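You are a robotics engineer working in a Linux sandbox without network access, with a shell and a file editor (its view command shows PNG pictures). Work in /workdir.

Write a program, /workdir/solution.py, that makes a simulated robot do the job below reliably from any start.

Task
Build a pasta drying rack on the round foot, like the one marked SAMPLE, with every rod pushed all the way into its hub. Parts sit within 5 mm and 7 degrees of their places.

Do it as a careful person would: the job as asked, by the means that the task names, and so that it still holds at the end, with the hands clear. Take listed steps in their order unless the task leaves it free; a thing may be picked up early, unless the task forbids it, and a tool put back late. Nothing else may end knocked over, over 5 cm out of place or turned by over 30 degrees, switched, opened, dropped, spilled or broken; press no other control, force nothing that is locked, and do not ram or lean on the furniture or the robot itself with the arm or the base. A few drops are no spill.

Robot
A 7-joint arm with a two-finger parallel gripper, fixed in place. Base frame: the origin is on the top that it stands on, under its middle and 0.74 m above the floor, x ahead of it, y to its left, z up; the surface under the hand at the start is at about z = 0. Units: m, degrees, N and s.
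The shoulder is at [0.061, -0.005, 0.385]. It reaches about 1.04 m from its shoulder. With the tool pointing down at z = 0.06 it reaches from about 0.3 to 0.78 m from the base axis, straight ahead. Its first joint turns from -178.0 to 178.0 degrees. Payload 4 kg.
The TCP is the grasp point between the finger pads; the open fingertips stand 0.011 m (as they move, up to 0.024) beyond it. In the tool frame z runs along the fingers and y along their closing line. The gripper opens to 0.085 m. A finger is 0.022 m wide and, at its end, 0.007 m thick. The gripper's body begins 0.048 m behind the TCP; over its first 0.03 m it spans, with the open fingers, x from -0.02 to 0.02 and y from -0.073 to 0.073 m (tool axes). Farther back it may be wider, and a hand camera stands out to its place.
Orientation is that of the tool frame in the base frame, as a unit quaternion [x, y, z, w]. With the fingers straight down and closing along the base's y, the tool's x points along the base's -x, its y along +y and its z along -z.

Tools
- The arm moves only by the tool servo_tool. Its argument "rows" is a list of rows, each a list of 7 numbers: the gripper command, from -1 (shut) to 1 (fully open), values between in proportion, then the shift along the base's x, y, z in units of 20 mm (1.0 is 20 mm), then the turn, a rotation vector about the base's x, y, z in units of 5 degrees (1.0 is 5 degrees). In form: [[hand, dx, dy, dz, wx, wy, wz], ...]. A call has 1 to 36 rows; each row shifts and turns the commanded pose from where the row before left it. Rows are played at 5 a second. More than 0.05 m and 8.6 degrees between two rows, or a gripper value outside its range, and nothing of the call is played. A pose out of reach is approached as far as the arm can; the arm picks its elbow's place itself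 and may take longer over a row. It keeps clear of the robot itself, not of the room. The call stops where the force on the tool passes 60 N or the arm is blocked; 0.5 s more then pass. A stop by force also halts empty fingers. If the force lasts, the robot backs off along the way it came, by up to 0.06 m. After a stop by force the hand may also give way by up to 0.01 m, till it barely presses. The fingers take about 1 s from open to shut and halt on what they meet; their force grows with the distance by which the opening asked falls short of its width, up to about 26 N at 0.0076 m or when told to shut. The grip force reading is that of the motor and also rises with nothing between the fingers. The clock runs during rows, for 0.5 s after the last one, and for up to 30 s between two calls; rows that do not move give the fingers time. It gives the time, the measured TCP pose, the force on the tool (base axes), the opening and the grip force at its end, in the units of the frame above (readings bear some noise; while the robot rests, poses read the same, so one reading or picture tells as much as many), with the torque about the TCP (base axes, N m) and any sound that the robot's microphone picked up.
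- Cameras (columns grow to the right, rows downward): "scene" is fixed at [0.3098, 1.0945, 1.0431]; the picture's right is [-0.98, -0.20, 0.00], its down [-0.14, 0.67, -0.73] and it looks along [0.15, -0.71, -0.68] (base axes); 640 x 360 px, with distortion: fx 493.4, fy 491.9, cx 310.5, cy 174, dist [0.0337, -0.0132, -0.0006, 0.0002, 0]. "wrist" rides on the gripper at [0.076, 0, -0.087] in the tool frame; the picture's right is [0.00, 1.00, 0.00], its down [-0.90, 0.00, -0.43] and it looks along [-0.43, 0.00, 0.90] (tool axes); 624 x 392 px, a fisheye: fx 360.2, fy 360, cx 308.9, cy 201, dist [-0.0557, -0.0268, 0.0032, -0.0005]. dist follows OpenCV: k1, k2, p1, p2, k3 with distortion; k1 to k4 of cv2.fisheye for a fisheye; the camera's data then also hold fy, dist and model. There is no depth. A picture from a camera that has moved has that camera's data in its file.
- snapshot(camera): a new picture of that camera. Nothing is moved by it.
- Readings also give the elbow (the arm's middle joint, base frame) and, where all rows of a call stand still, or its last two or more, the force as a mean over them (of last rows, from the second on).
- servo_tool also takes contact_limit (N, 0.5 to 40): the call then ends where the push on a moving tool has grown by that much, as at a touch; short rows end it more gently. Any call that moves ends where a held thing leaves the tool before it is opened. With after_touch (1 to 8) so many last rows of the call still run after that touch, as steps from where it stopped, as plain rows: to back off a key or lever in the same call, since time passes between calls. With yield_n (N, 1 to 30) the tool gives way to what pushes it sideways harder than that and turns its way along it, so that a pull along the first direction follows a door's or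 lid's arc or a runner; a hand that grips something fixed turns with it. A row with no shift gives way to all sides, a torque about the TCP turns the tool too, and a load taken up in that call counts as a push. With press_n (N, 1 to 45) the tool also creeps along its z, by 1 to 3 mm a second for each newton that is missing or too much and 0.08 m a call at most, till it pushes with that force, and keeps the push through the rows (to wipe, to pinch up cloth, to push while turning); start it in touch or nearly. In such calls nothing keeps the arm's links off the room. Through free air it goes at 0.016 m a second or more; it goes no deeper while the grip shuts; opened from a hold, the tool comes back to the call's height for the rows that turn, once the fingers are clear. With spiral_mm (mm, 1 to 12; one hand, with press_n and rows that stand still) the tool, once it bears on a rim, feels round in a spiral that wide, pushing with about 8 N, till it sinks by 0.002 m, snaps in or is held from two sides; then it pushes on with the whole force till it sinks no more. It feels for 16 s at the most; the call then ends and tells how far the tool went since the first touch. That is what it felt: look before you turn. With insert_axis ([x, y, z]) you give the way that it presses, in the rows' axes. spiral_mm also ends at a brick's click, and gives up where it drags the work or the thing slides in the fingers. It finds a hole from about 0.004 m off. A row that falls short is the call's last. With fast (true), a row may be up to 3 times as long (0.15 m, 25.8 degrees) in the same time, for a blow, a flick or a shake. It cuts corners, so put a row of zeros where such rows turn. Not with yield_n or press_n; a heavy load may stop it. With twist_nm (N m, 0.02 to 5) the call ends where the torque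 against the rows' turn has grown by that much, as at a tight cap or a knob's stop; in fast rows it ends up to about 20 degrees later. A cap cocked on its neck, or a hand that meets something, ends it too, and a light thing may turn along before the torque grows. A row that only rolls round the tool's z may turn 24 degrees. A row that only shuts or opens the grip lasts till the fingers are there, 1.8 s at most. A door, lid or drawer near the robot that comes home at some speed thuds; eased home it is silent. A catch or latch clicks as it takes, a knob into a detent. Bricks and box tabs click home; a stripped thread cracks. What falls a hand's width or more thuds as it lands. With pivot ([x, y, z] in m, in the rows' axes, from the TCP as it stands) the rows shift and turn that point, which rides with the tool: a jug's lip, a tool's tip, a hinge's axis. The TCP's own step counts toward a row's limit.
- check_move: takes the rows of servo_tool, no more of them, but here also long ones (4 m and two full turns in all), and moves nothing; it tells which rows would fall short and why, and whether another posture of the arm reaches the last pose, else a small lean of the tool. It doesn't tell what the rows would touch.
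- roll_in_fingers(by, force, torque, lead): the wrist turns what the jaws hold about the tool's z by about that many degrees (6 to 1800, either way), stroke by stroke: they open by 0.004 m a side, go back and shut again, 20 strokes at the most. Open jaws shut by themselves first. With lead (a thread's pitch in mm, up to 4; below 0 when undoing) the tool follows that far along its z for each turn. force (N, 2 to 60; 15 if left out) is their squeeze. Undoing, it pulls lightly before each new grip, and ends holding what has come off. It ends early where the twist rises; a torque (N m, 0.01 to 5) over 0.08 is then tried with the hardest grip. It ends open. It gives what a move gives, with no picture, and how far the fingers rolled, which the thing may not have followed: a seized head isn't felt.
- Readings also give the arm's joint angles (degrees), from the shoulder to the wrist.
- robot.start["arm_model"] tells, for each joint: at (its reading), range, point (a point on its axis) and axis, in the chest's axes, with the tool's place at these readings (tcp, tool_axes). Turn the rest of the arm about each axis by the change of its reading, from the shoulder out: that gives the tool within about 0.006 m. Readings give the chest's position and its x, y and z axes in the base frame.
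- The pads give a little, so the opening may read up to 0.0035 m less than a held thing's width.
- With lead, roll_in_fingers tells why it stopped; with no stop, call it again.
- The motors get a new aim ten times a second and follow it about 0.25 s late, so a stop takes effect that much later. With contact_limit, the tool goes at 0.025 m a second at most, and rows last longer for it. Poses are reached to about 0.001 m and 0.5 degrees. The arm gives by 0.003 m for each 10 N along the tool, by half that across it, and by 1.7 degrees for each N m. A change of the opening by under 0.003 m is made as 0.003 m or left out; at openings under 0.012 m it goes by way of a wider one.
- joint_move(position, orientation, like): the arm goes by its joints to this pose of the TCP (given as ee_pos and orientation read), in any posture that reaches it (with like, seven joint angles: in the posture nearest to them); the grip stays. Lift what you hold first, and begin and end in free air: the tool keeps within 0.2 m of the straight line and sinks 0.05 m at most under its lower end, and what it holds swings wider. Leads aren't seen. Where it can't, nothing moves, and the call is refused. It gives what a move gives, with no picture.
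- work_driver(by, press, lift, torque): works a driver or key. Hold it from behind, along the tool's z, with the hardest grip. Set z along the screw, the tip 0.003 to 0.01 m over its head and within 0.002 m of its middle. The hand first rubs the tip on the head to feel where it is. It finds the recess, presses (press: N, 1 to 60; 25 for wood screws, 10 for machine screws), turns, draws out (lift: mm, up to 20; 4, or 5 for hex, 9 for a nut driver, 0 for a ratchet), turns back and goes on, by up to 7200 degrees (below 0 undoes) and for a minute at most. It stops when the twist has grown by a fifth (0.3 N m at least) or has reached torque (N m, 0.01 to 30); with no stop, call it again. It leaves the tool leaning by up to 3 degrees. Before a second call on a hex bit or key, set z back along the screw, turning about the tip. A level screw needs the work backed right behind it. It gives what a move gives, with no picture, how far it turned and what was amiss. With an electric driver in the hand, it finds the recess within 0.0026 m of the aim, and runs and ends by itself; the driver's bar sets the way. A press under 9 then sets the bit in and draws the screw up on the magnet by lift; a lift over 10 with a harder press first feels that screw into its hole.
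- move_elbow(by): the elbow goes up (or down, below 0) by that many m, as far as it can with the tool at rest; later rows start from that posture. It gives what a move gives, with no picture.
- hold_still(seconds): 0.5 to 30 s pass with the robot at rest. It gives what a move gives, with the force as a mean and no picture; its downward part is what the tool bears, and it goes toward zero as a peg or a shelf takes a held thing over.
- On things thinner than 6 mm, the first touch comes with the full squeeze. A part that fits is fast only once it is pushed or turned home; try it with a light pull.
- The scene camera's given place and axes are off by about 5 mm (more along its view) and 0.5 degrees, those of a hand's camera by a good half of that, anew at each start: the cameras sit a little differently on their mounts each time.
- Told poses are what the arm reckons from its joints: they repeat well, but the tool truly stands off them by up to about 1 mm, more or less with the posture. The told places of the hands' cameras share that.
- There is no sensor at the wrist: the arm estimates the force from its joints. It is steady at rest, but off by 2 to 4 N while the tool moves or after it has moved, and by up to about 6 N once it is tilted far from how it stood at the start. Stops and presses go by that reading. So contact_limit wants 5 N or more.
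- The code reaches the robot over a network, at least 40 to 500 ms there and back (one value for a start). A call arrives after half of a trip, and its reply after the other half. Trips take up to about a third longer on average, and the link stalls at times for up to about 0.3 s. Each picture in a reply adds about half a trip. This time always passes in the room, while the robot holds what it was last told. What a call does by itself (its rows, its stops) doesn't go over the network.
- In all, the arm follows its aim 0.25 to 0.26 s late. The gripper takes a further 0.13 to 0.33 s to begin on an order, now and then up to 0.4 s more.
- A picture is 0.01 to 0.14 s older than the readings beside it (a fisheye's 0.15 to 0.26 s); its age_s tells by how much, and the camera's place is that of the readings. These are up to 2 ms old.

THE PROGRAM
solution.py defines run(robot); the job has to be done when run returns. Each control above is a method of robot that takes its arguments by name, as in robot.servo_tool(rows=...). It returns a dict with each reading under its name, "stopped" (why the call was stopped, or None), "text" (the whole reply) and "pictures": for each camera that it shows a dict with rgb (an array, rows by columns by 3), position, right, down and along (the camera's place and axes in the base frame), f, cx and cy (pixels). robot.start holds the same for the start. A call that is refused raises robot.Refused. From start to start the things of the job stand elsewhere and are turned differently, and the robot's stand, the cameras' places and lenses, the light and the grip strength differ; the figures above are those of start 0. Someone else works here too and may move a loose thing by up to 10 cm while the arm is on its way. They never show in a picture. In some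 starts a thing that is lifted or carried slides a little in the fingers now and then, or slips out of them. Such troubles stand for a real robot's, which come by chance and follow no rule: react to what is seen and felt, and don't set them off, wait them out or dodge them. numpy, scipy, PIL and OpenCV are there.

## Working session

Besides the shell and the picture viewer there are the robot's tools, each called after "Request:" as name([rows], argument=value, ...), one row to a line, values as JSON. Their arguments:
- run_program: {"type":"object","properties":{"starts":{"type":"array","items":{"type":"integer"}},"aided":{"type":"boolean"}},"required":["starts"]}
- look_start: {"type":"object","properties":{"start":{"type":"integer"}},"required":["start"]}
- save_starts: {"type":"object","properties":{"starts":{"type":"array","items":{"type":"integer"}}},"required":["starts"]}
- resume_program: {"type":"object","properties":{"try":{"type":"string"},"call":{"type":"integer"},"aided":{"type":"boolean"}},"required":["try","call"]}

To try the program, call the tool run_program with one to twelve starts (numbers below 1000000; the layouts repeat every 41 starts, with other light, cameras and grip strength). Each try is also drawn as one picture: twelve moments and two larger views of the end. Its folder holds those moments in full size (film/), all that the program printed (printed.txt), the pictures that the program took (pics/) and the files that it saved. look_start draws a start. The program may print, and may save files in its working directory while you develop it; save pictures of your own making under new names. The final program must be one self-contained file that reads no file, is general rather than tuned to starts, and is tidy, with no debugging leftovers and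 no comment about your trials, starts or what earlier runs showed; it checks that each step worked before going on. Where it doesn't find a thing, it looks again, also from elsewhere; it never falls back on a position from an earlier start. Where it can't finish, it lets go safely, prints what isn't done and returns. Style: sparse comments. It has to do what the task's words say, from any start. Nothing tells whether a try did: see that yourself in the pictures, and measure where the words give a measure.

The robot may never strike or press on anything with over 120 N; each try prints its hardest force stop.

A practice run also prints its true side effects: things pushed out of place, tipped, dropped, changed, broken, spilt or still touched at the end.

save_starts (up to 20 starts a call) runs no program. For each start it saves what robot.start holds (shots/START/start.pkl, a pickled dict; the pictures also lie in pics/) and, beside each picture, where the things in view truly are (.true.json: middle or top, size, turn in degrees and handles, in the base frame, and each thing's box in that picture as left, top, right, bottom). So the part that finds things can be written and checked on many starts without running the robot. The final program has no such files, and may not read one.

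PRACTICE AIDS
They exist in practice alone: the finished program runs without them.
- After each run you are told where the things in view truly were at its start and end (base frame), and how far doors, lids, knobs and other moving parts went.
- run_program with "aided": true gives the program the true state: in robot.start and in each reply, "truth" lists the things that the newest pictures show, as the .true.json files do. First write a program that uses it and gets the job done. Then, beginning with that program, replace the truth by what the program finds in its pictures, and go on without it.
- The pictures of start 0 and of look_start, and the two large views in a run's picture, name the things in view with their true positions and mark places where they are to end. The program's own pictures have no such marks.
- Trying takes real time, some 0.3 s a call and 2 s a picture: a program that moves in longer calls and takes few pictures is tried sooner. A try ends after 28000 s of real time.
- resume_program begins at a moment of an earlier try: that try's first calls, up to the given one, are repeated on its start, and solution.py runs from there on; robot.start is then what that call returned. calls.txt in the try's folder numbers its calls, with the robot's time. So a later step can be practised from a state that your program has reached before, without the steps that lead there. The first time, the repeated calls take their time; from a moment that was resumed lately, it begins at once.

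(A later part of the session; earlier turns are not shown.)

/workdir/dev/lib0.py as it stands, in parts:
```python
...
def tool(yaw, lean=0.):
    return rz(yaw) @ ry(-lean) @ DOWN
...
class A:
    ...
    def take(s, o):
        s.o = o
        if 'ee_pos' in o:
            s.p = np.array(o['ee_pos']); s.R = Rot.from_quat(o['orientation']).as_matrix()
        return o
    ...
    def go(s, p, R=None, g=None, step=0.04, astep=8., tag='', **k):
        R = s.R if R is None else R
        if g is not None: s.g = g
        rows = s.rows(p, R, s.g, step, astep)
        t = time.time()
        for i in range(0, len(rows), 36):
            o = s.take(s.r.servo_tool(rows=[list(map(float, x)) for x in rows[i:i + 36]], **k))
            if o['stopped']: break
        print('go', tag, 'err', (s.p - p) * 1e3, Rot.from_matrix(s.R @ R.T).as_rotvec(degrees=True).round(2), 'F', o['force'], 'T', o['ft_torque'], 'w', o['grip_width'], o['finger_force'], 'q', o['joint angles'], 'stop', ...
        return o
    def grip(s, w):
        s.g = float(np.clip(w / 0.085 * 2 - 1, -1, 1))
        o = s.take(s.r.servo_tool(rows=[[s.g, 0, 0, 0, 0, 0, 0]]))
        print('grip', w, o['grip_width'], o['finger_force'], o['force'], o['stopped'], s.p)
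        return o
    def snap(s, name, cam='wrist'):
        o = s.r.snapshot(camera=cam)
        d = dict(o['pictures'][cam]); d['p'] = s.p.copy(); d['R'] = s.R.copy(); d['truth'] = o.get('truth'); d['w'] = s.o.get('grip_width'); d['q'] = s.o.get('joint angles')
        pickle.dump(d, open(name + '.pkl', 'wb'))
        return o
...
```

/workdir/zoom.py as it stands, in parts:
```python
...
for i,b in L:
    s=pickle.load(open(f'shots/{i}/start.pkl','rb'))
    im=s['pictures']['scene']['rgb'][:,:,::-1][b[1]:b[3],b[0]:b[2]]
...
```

View /workdir/pics/a.png

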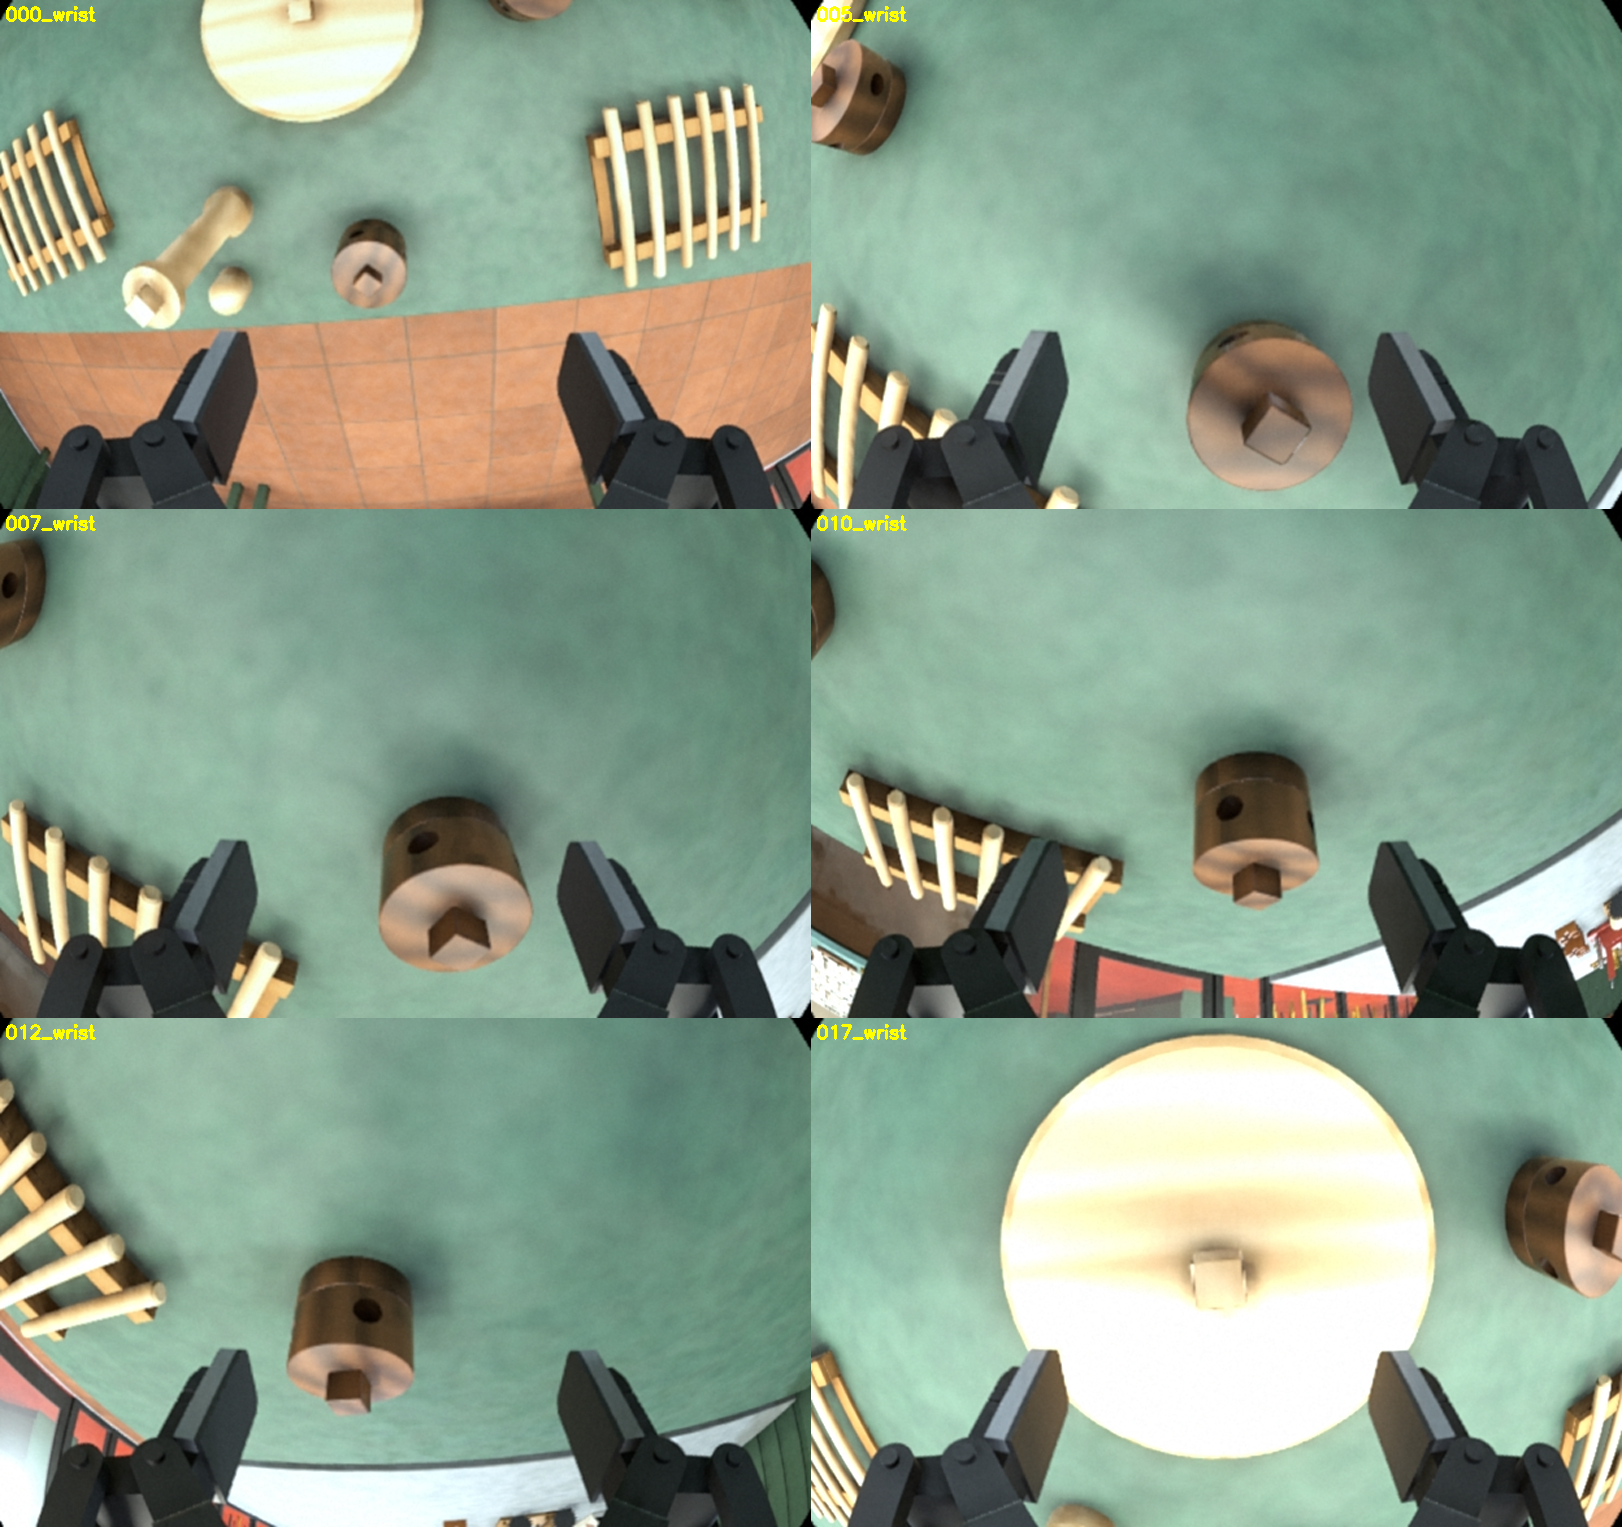

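View /workdir/pics/m_s1.png

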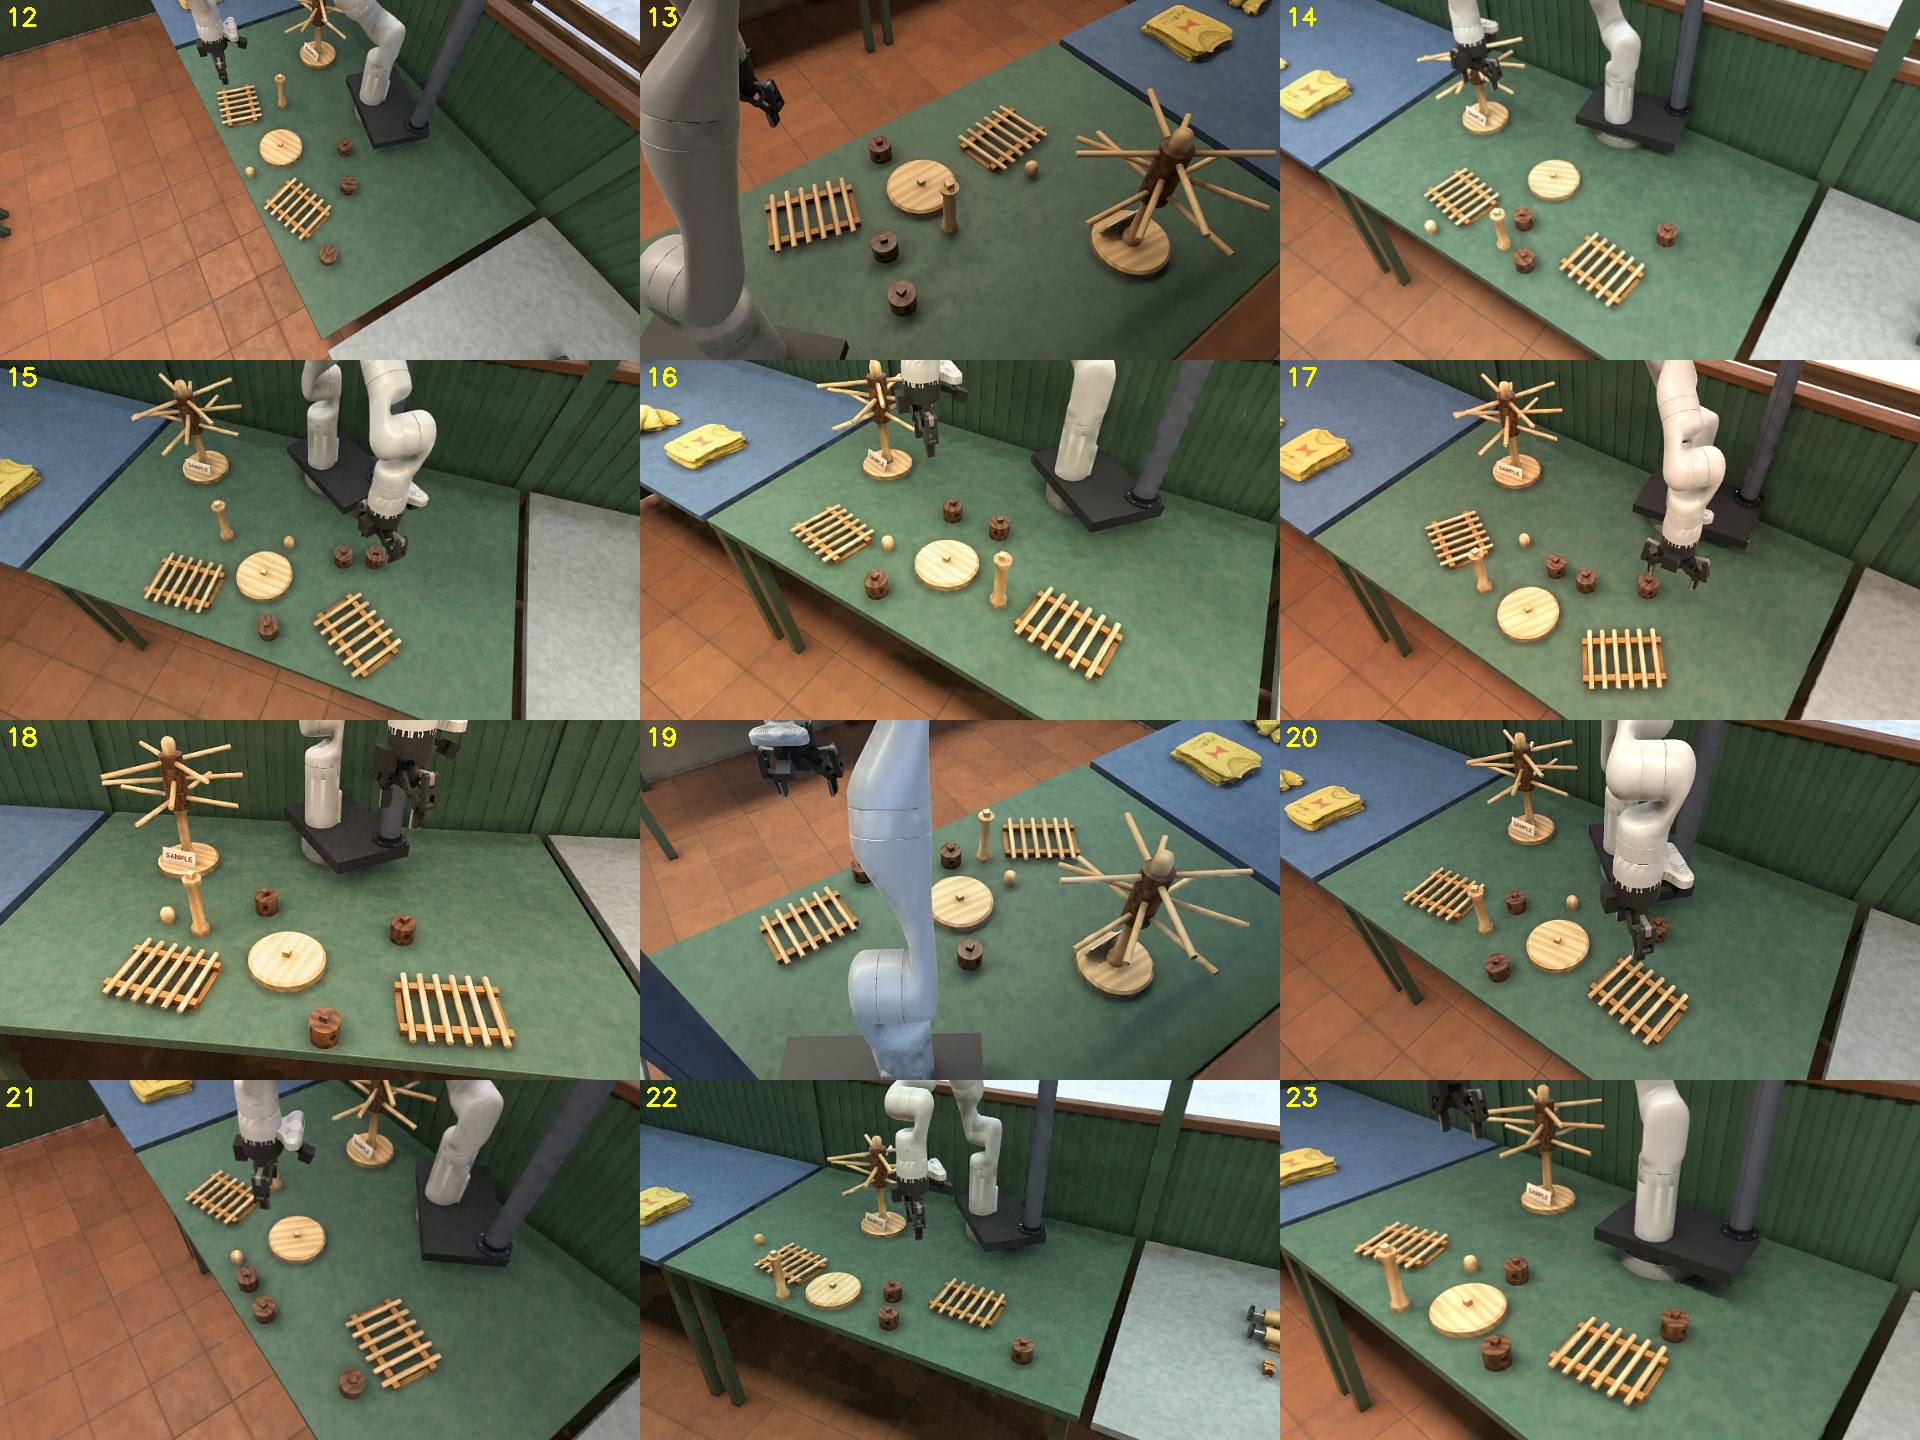

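```bash
cd /workdir; cat > dev/geo.py <<'E'
import numpy as np, cv2, pickle, json
from scipy.spatial.transform import Rotation as Rot
np.set_printoptions(precision=4, suppress=True, linewidth=160)
def axes(c): return np.array([c['right'],c['down'],c['along']],float)
def proj(c,P):
    q=(np.asarray(P,float)-c['position'])@axes(c).T
    k=c['dist']
    if c['model']=='fisheye':
        r=np.hypot(q[...,0],q[...,1])+1e-12; t=np.arctan2(r,q[...,2]); t2=t*t
        s=t*(1+t2*(k[0]+t2*(k[1]+t2*(k[2]+t2*k[3]))))/r
        x,y=q[...,0]*s,q[...,1]*s
    else:
        a,b=q[...,0]/q[...,2],q[...,1]/q[...,2]; r2=a*a+b*b; s=1+r2*(k[0]+r2*(k[1]+r2*k[4]))
        x=a*s+2*k[2]*a*b+k[3]*(r2+2*a*a); y=b*s+k[2]*(r2+2*b*b)+2*k[3]*a*b
    return np.stack([c['f']*x+c['cx'],c['fy']*y+c['cy']],-1)
def ray(c,uv):
    uv=np.asarray(uv,float); sh=uv.shape[:-1]
    K=np.array([[c['f'],0,c['cx']],[0,c['fy'],c['cy']],[0,0,1]])
    p=uv.reshape(-1,1,2)
    n=cv2.fisheye.undistortPoints(p,K,np.array(c['dist'],float)) if c['model']=='fisheye' else cv2.undistortPoints(p,K,np.array(c['dist'],float))
    d=np.c_[n.reshape(-1,2),np.ones(len(n))]@axes(c)
    return (d/np.linalg.norm(d,axis=1)[:,None]).reshape(*sh,3)
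def hit(c,uv,z):
    d=ray(c,uv); t=(z-c['position'][2])/d[...,2]; return c['position']+d*t[...,None]
E
cat > dev/lay.py <<'E'
import sys; sys.path.insert(0,'dev')
from geo import *
ims=[]
for i in range(40):
    s=pickle.load(open(f'shots/{i}/start.pkl','rb')); c=s['pictures']['scene']
    X,Y=np.meshgrid(np.linspace(1.0,-0.3,260),np.linspace(0.85,-0.85,340),indexing='ij')
    uv=proj(c,np.stack([X,Y,0*X+0.01],-1)).astype(np.float32)
    im=cv2.remap(c['rgb'][:,:,::-1],uv[...,0],uv[...,1],cv2.INTER_LINEAR)
    f=lambda p:(int((0.85-p[1])*200),int((1-p[0])*200))
    cv2.circle(im,f([0.06,0]),10,(0,0,255),1);cv2.circle(im,f([0.06,0]),144,(0,0,255),1);cv2.circle(im,f(s['ee_pos']),4,(255,0,255),-1)
    cv2.putText(im,str(i),(5,20),0,0.6,(0,255,255),2); ims.append(im)
    print(i,c['rgb'].shape,c['f'],s['pictures']['wrist']['f'],s['pictures']['wrist']['rgb'].shape, s['chest position'], s['joint angles'], s['orientation'])
cv2.imwrite('pics/lay.png',np.vstack([np.hstack(ims[k:k+6]) for k in range(0,36,6)]))
E
python3 dev/lay.py
```

```text
0 (360, 640, 3) 493.4 360.2 (392, 624, 3) [-0.0, -0.0001, 0.3848] [15.5, 39.6, 45.2, 90.8, -30.6, 62.6, -142.4] [-0.001, 1.0, 0.0, 0.0]
1 (360, 640, 3) 493.4 360.2 (392, 624, 3) [0.0001, 0.0, 0.3847] [-6.0, 29.8, 31.6, 85.0, -16.1, 69.8, -140.2] [0.0, 1.0, 0.0, 0.0]
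2 (360, 640, 3) 493.4 360.2 (392, 624, 3) [-0.0001, 0.0002, 0.3847] [-49.4, 34.5, 3.4, 88.0, -2.1, 57.6, -126.5] [-0.002, 1.0, -0.001, -0.001]
3 (360, 640, 3) 462.0 360.2 (392, 624, 3) [0.0, 0.0, 0.3848] [-28.7, 46.0, -60.2, 90.1, 42.0, 68.9, 140.2] [0.001, 1.0, 0.0, 0.001]
4 (360, 640, 3) 493.4 360.2 (392, 624, 3) [-0.0, -0.0001, 0.3847] [37.4, 48.3, 82.3, 87.5, -47.9, 86.0, -134.4] [0.0, 1.0, 0.001, 0.0]
5 (360, 640, 3) 385.6 360.2 (392, 624, 3) [0.0003, 0.0002, 0.3848] [37.7, 38.3, -7.9, 82.6, 5.7, 59.5, 133.3] [0.0, 1.0, 0.0, 0.0]
6 (360, 640, 3) 417.6 360.2 (392, 624, 3) [-0.0001, -0.0001, 0.3848] [-0.9, 34.3, -39.0, 84.6, 22.3, 69.0, 138.8] [-0.001, 1.0, 0.0, 0.0]
7 (360, 640, 3) 395.9 360.2 (392, 624, 3) [0.0001, 0.0, 0.3848] [-30.5, 23.9, 11.1, 97.1, -5.2, 59.6, -136.7] [0.0, 1.0, 0.001, -0.001]
8 (360, 640, 3) 403.6 360.2 (392, 624, 3) [-0.0001, -0.0001, 0.3847] [-33.1, 46.1, -58.4, 91.0, 41.8, 67.0, 145.3] [0.001, 1.0, 0.0, 0.0]
9 (360, 640, 3) 332.0 360.2 (392, 624, 3) [-0.0001, -0.0001, 0.3849] [83.8, 34.9, 3.2, 78.5, -2.0, 66.5, 99.7] [0.0, 1.0, 0.001, 0.0]
10 (360, 640, 3) 404.4 360.2 (392, 624, 3) [-0.0001, 0.0001, 0.3848] [-46.0, 15.0, 3.2, 100.0, -0.9, 65.0, -130.5] [-0.001, 1.0, 0.0, 0.0]
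11 (360, 640, 3) 358.5 360.2 (392, 624, 3) [-0.0, 0.0001, 0.3848] [-49.3, 36.9, 4.7, 84.7, -3.6, 58.4, -125.4] [0.004, 1.0, 0.001, 0.003]
12 (360, 640, 3) 326.4 360.2 (392, 624, 3) [-0.0, -0.0001, 0.3847] [17.4, 41.4, 46.2, 82.2, -30.7, 69.4, -147.4] [-0.002, 1.0, 0.0, 0.0]
13 (360, 640, 3) 493.4 360.2 (392, 624, 3) [0.0001, -0.0002, 0.3849] [-13.4, 27.3, -46.7, 105.2, 23.4, 57.5, 137.0] [0.0, 1.0, 0.0, 0.0]
14 (360, 640, 3) 493.4 360.2 (392, 624, 3) [0.0002, 0.0002, 0.3849] [-42.7, 19.4, 3.8, 94.5, -1.4, 66.2, -133.1] [-0.001, 1.0, 0.0, 0.0]
15 (360, 640, 3) 369.3 360.2 (392, 624, 3) [0.0001, -0.0001, 0.385] [66.5, 31.7, -6.9, 92.3, 4.3, 56.1, 105.2] [0.0, 1.0, 0.001, 0.0]
16 (360, 640, 3) 405.9 360.2 (392, 624, 3) [0.0, 0.0001, 0.385] [-31.2, 39.8, -65.7, 93.2, 37.8, 72.2, 138.3] [0.0, 1.0, 0.0, 0.001]
17 (360, 640, 3) 493.4 360.2 (392, 624, 3) [0.0001, -0.0, 0.3848] [-19.7, 31.3, -48.4, 105.3, 28.0, 56.0, 139.3] [0.001, 1.0, 0.0, 0.001]
18 (360, 640, 3) 452.2 360.2 (392, 624, 3) [0.0, 0.0001, 0.3846] [76.5, 22.2, -6.0, 91.1, 2.5, 66.7, 96.9] [0.0, 1.0, 0.001, 0.0]
19 (360, 640, 3) 471.1 360.2 (392, 624, 3) [-0.0001, 0.0001, 0.385] [-0.1, 31.9, -38.1, 80.9, 19.8, 74.0, 140.8] [0.0, 1.0, 0.0, 0.0]
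20 (360, 640, 3) 392.6 360.2 (392, 624, 3) [-0.0001, -0.0001, 0.3849] [70.7, 31.6, -5.9, 84.7, 3.4, 63.8, 102.7] [0.0, 1.0, 0.001, 0.0]
21 (360, 640, 3) 391.0 360.2 (392, 624, 3) [-0.0002, 0.0, 0.3847] [13.7, 32.5, -26.6, 81.7, 14.9, 69.2, 138.0] [0.0, 1.0, 0.001, 0.001]
22 (360, 640, 3) 493.4 360.2 (392, 624, 3) [0.0001, 0.0001, 0.3848] [43.3, 31.8, -11.6, 83.1, 6.7, 65.8, 124.1] [0.0, 1.0, 0.0, 0.0]
23 (360, 640, 3) 492.1 360.2 (392, 624, 3) [0.0, -0.0, 0.3848] [-53.0, 18.7, 5.1, 94.7, -1.8, 66.7, -121.4] [-0.001, 1.0, 0.0, 0.0]
24 (360, 640, 3) 476.1 360.2 (392, 624, 3) [-0.0, 0.0001, 0.3847] [57.7, 29.7, 8.2, 79.3, -4.5, 71.4, 130.7] [0.002, 1.0, 0.0, -0.003]
25 (360, 640, 3) 328.9 360.2 (392, 624, 3) [-0.0001, -0.0001, 0.385] [-13.0, 43.9, -53.9, 80.8, 35.8, 73.1, 136.5] [0.0, 1.0, 0.0, 0.001]
26 (360, 640, 3) 493.4 360.2 (392, 624, 3) [0.0002, -0.0002, 0.3848] [33.9, 32.4, -7.9, 94.4, 5.3, 53.5, 136.2] [0.001, 1.0, 0.001, 0.001]
27 (360, 640, 3) 493.4 360.2 (392, 624, 3) [-0.0, 0.0, 0.3849] [-0.4, 22.4, -37.6, 101.4, 15.3, 61.3, 137.4] [0.0, 1.0, 0.001, 0.001]
28 (360, 640, 3) 223.3 360.2 (392, 624, 3) [-0.0001, 0.0001, 0.3847] [27.8, 28.3, -12.3, 80.1, 6.1, 72.3, 139.5] [0.0, 1.0, 0.0, 0.0]
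29 (360, 640, 3) 359.7 360.2 (392, 624, 3) [0.0001, -0.0001, 0.3848] [25.3, 36.5, 46.6, 92.1, -28.8, 64.0, -151.5] [0.0, 1.0, 0.0, 0.0]
30 (360, 640, 3) 422.1 360.2 (392, 624, 3) [-0.0001, 0.0001, 0.3848] [-28.2, 46.1, -60.4, 90.0, 42.1, 69.0, 139.6] [0.001, 1.0, 0.0, 0.001]
31 (360, 640, 3) 463.9 360.2 (392, 624, 3) [0.0001, -0.0001, 0.3848] [32.9, 36.1, -7.5, 73.7, 4.8, 70.5, 139.4] [0.001, 1.0, 0.0, 0.0]
32 (360, 640, 3) 493.4 360.2 (392, 624, 3) [-0.0, -0.0001, 0.3849] [-27.3, 42.1, -59.1, 86.8, 37.1, 72.3, 143.2] [0.001, 1.0, 0.001, 0.001]
33 (360, 640, 3) 493.4 360.2 (392, 624, 3) [-0.0001, -0.0001, 0.3848] [73.9, 22.4, -6.6, 92.3, 2.8, 65.5, 98.9] [0.0, 1.0, 0.0, 0.0]
34 (360, 640, 3) 386.6 360.2 (392, 624, 3) [0.0001, -0.0, 0.3847] [59.3, 29.9, 7.9, 79.9, -4.1, 70.4, 128.9] [0.0, 1.0, 0.0, 0.0]
35 (360, 640, 3) 380.6 360.2 (392, 624, 3) [-0.0001, 0.0, 0.3847] [-32.9, 44.9, -64.5, 90.9, 42.2, 71.5, 141.0] [0.0, 1.0, 0.0, 0.001]
36 (360, 640, 3) 441.6 360.2 (392, 624, 3) [0.0, -0.0001, 0.3849] [1.1, 40.5, -35.8, 79.6, 24.3, 67.5, 140.4] [0.0, 1.0, 0.0, 0.0]
37 (360, 640, 3) 486.5 360.2 (392, 624, 3) [-0.0001, 0.0001, 0.3848] [54.8, 37.7, 1.9, 79.5, -1.3, 62.8, 127.4] [-0.001, 1.0, 0.0, 0.0]
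38 (360, 640, 3) 493.4 360.2 (392, 624, 3) [0.0, 0.0, 0.3848] [-57.5, 19.2, 6.1, 106.0, -2.5, 54.8, -115.3] [-0.001, 1.0, 0.0, 0.0]
39 (360, 640, 3) 310.9 360.2 (392, 624, 3) [-0.0001, -0.0001, 0.3849] [77.1, 31.3, -7.5, 90.4, 4.6, 58.6, 94.1] [0.0, 1.0, 0.0, 0.0]
```

View /workdir/pics/lay.png

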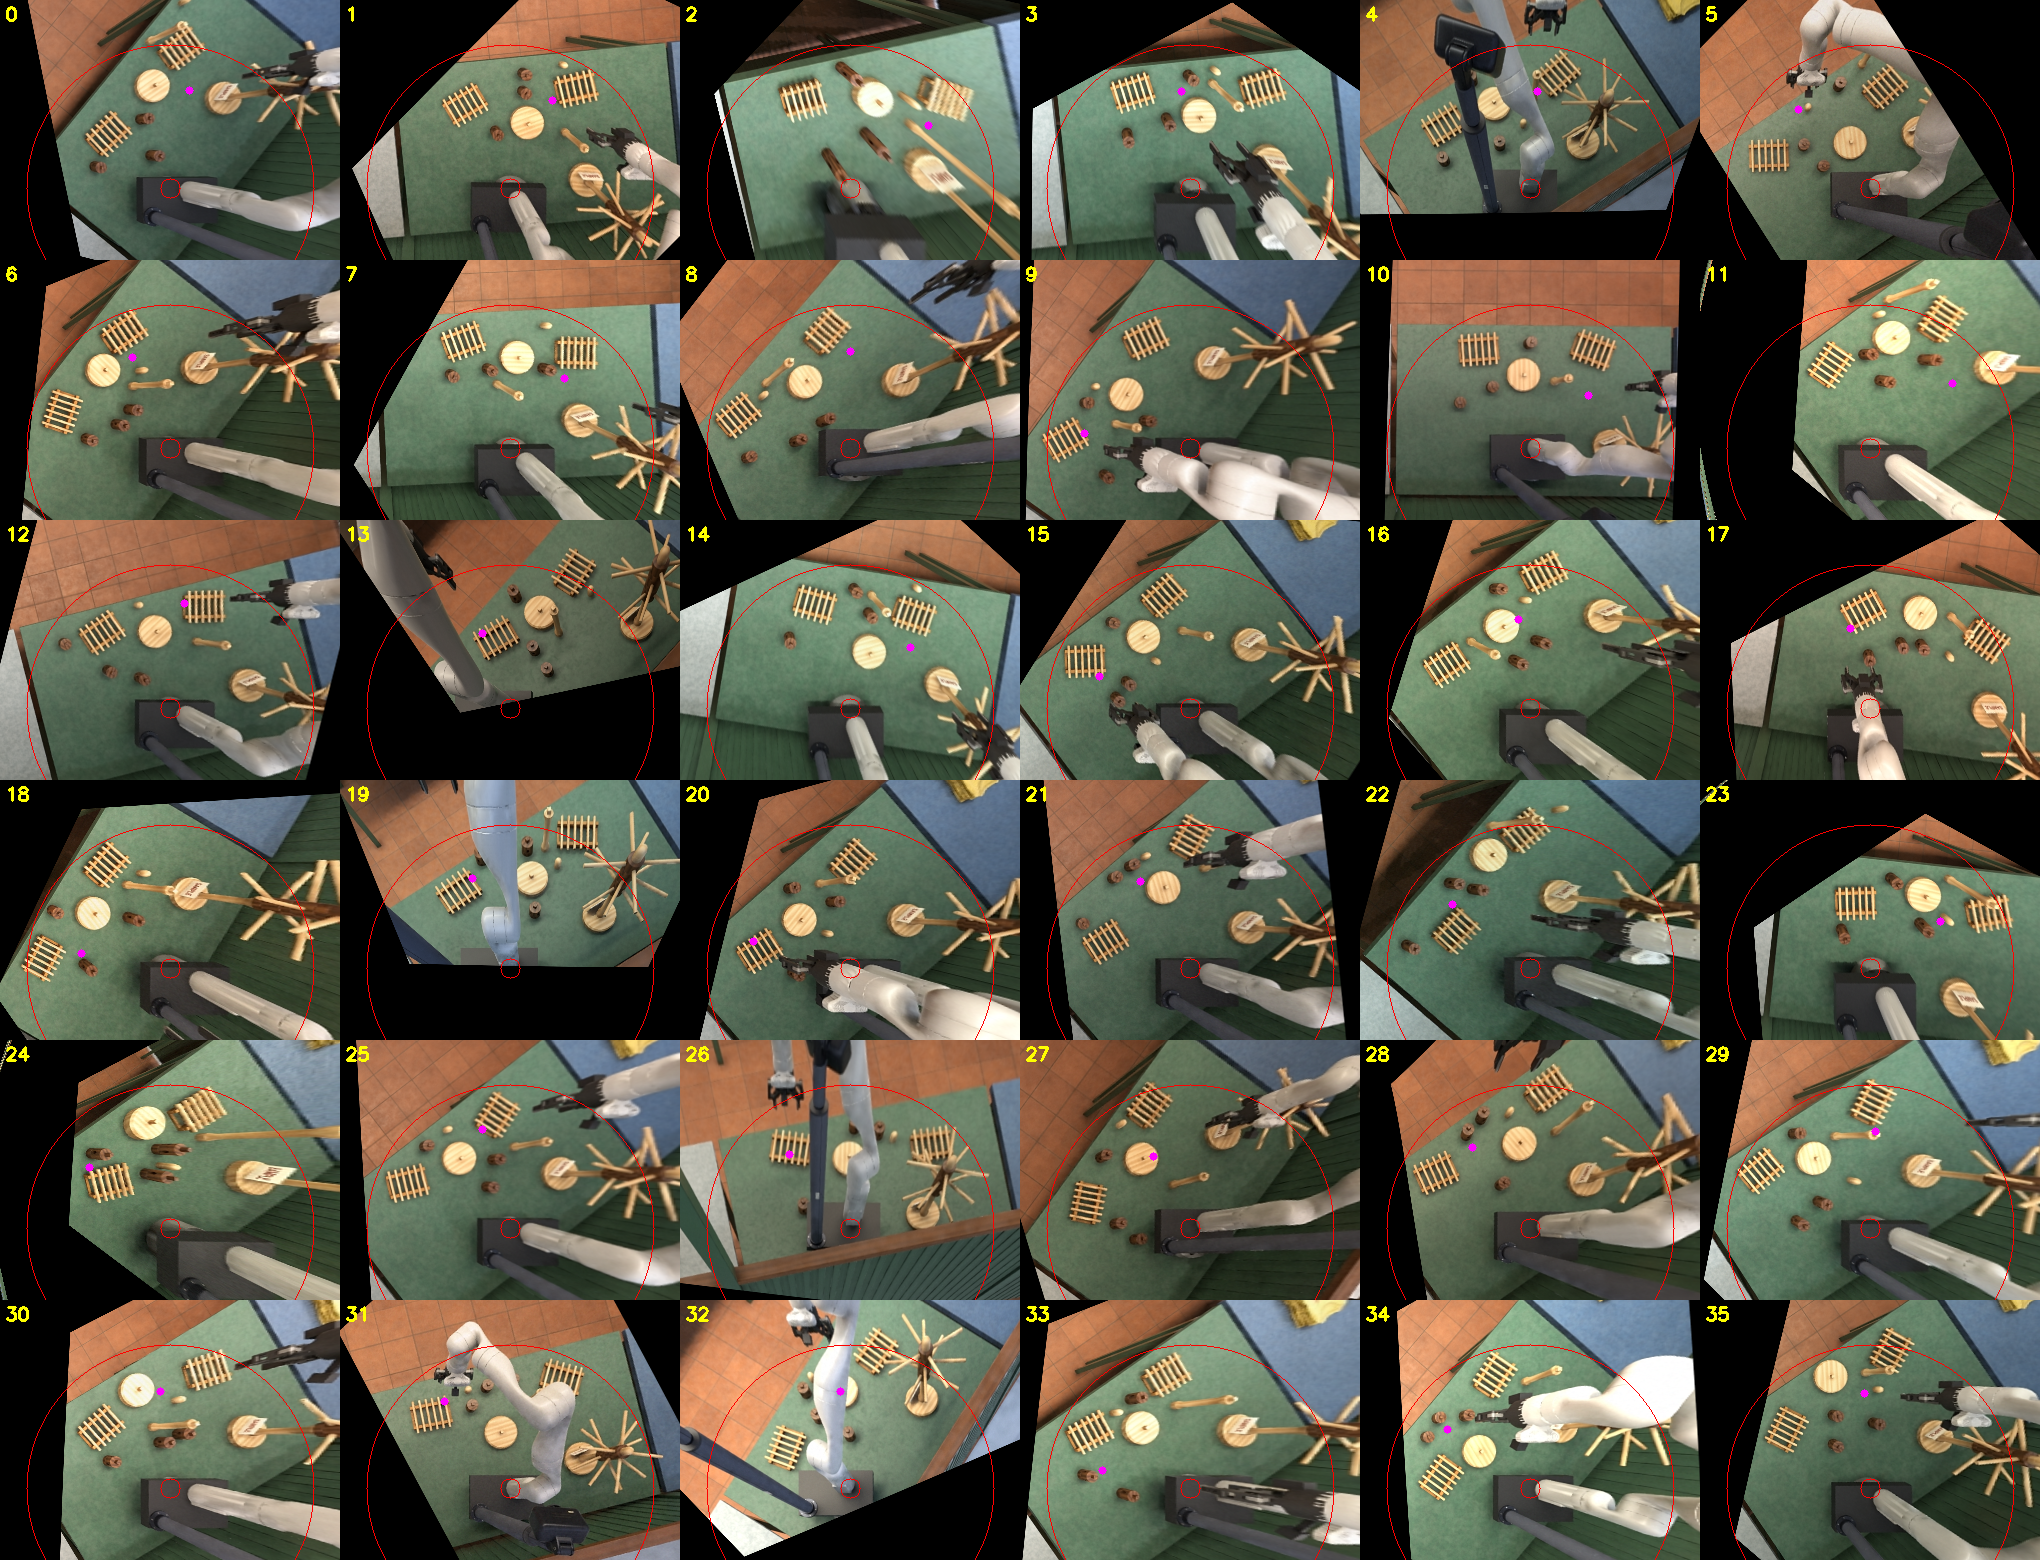

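```bash
cd /workdir; cat > dev/crop.py <<'E'
import sys; sys.path.insert(0,'dev')
from geo import *
def crop(c,P,half=80,s=5):
    u=proj(c,P); x0,y0=int(u[0])-half,int(u[1])-half
    M=np.array([[s,0,-x0*s+(s-1)/2],[0,s,-y0*s+(s-1)/2]],float)
    im=cv2.warpAffine(c['rgb'][:,:,::-1],M,(2*half*s,2*half*s),flags=cv2.INTER_CUBIC)
    return im,(lambda Q:(proj(c,Q)@M[:,:2].T+M[:,2]))
def line(im,pts,col=(0,255,0),closed=True):
    cv2.polylines(im,[(pts*16).astype(np.int32)],closed,col,1,cv2.LINE_AA,4)
def circ(c,r,z,n=60):
    t=np.linspace(0,2*np.pi,n,endpoint=False); return np.c_[c[0]+r*np.cos(t),c[1]+r*np.sin(t),0*t+z]
def sq(c,h,z,a):
    t=np.radians(a+45+90*np.arange(4)); return np.c_[c[0]+h*2**.5*np.cos(t),c[1]+h*2**.5*np.sin(t),0*t+z]
if __name__=='__main__':
    ims=[]
    for n in ['hub_top','hub_25','hub_50','hub_50b']:
        c=pickle.load(open(f'runs/004_start3/{n}.pkl','rb'))
        h=[t for t in c['truth'] if t['name']=='rack hub' and t['centre'][1]>0.3][0]; print(h, c['position'], (c['position']-c['p'])@c['R'], axes(c)@c['R'])
        p=np.array(h['centre']); im,f=crop(c,p)
        im=(255*(im/255.)**0.6).astype(np.uint8)
        for z in (0,0.046): line(im,f(circ(p,0.028,z)))
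        for z in (0.046,0.061): line(im,f(sq(p,0.008,z,h['yaw']+30)),(0,0,255))
        for k in range(4):
            a=np.radians(h['yaw']+90*k); d=np.array([np.cos(a),np.sin(a),0]); e=np.cross([0,0,1],d)
            t=np.linspace(0,2*np.pi,30)
            if d@(c['position']-p)>0.02: line(im,f(p*[1,1,0]+[0,0,0.031]+0.027*d+0.0065*(np.cos(t)[:,None]*e+np.sin(t)[:,None]*np.array([0,0,1]))),(255,255,0))
        ims.append(im)
    cv2.imwrite('pics/a.png',np.vstack([np.hstack(ims[:2]),np.hstack(ims[2:])]))
E
python3 dev/crop.py
```

```text
{'name': 'rack hub', 'centre': [0.354, 0.375, 0.031], 'size': [0.056, 0.056, 0.061], 'yaw': -18.0, 'tilt': 0, 'foot_top_z': [0.0, 0.061]} [0.328  0.3237 0.19  ] [ 0.0763 -0.0001 -0.0857] [[ 0.0005  1.0001 -0.0008]
 [-0.9028  0.0002 -0.4299]
 [-0.43    0.001   0.9029]]
{'name': 'rack hub', 'centre': [0.354, 0.375, 0.031], 'size': [0.056, 0.056, 0.061], 'yaw': -18.0, 'tilt': 0, 'foot_top_z': [0.0, 0.061]} [0.2828 0.2783 0.1643] [ 0.076   0.0001 -0.0856] [[ 0.0013  1.     -0.0005]
 [-0.9028  0.001  -0.4299]
 [-0.4299  0.0011  0.9029]]
{'name': 'rack hub', 'centre': [0.354, 0.375, 0.031], 'size': [0.056, 0.056, 0.061], 'yaw': -18.0, 'tilt': 0, 'foot_top_z': [0.0, 0.061]} [0.2364 0.2331 0.1378] [ 0.0757  0.0006 -0.0856] [[ 0.0004  1.      0.0002]
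 [-0.9034  0.0003 -0.4288]
 [-0.4288 -0.      0.9034]]
{'name': 'rack hub', 'centre': [0.354, 0.375, 0.031], 'size': [0.056, 0.056, 0.061], 'yaw': -18.0, 'tilt': 0, 'foot_top_z': [0.0, 0.061]} [0.3299 0.1954 0.1385] [ 0.0758  0.0001 -0.0851] [[-0.0007  1.     -0.001 ]
 [-0.9034 -0.0011 -0.429 ]
 [-0.429   0.0007  0.9034]]
```

View /workdir/pics/a.png

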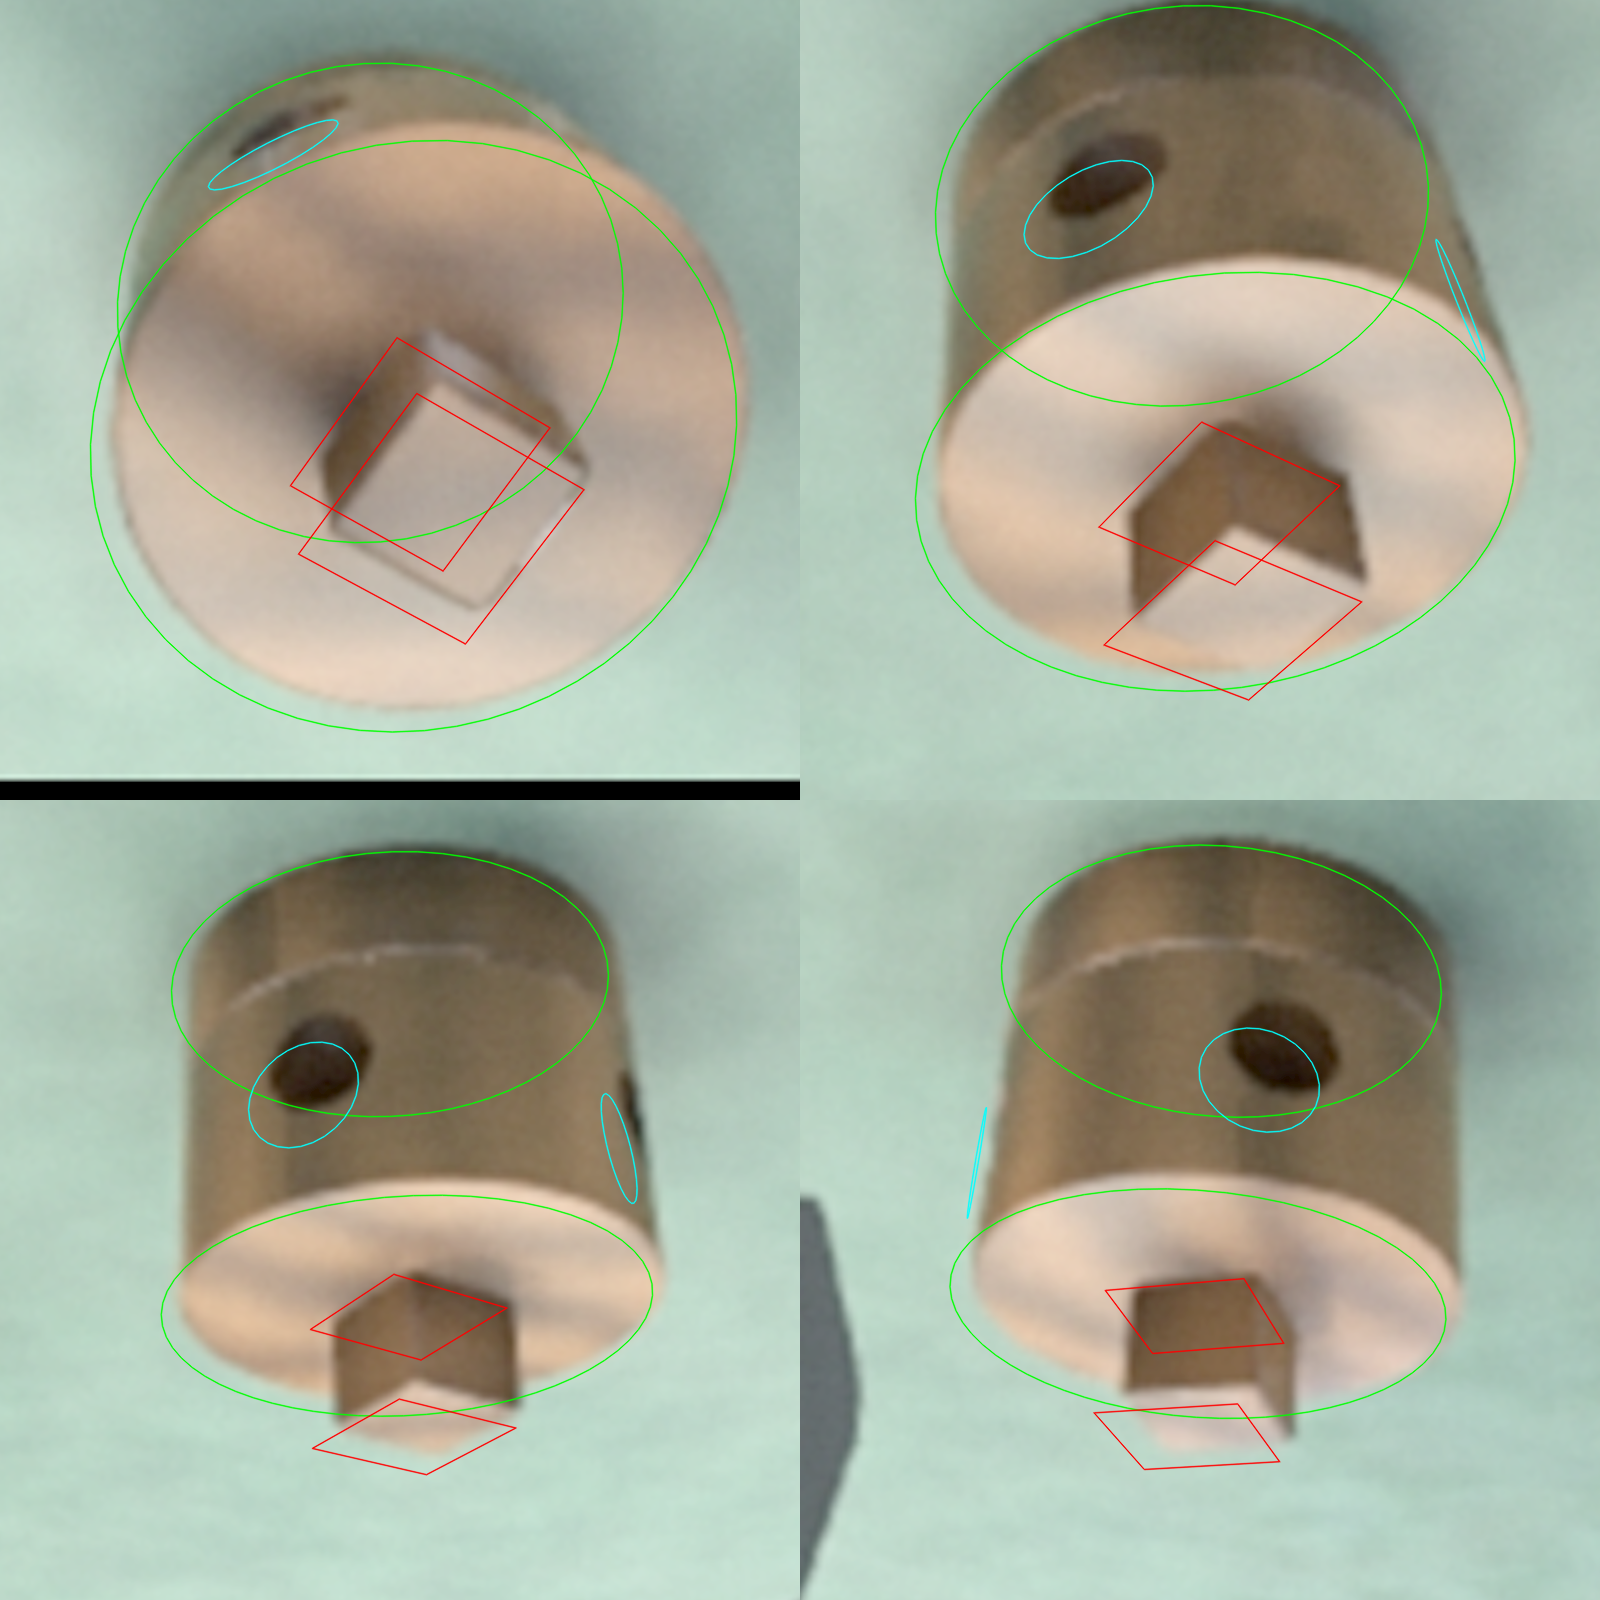

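```bash
cd /workdir; cat >> dev/lib0.py <<'E'
def truth(o, name):
    return [t for t in o['truth'] if t['name'] == name]
def near(a, ref, m=90.):
    return ref + (a - ref + m / 2) % m - m / 2
def still(a, t=1.0, tag=''):
    o = a.take(a.r.hold_still(seconds=t)); print('still', tag, a.p, o['force'], o['ft_torque'], o['grip_width']); return o
def jm(a, p, R, like=None):
    k = {} if like is None else dict(like=like)
    t = time.time()
    o = a.take(a.r.joint_move(position=list(map(float, p)), orientation=list(map(float, Rot.from_matrix(R).as_quat())), **k))
    print('jm', (a.p - p) * 1e3, o['joint angles'], o['time_s'], time.time() - t)
E
cat > dev/e2.py <<'E'
def run(robot):
    a = A(robot)
    foot = truth(robot.start, 'round rack foot')[0]; f = np.array(foot['centre'])
    a.go(a.p + [0, 0, 0.08])
    jm(a, np.array([0.45, 0.22, 0.3]), tool(200), [25, 25, 0, 100, 0, 55, 0])
    for w in (0.085, 0.056, 0.04, 0.026, 0.015, 0.0):
        a.grip(w)
        a.go([0.45, 0.24, 0.035], tool(200))
        a.snap('tip%d' % (w * 1000))
        o = a.go([0.45, 0.24, 0.0], step=0.002, contact_limit=6); print(o['text'][:400])
        still(a, 0.6, 'touch %f' % w)
        a.go([0.45, 0.24, 0.04])
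    a.grip(0.03)
    a.go([0.45, 0.24, 0.15])
    y = near(foot['yaw'], 180)
    a.go([f[0], f[1], 0.15], tool(y))
    a.snap('f1')
    a.go([f[0], f[1], 0.024 + 0.025], tool(y))
    still(a)
    a.snap('f2')
    a.grip(0)
    still(a)
    a.snap('f3')
    a.go(a.p + [0, 0, 0.02], step=0.002, contact_limit=25)
    still(a)
    o = a.snap('f4'); print(truth(o, 'round rack foot'))
    a.go([f[0], f[1], 0.024 + 0.025], tool(y), step=0.002)
    a.grip(0.03)
    a.go(a.p + [0, 0, 0.1])
    o = a.snap('f5'); print(truth(o, 'round rack foot'))
E
cat dev/lib0.py dev/e2.py > solution.py
```

```text
(no output)
```

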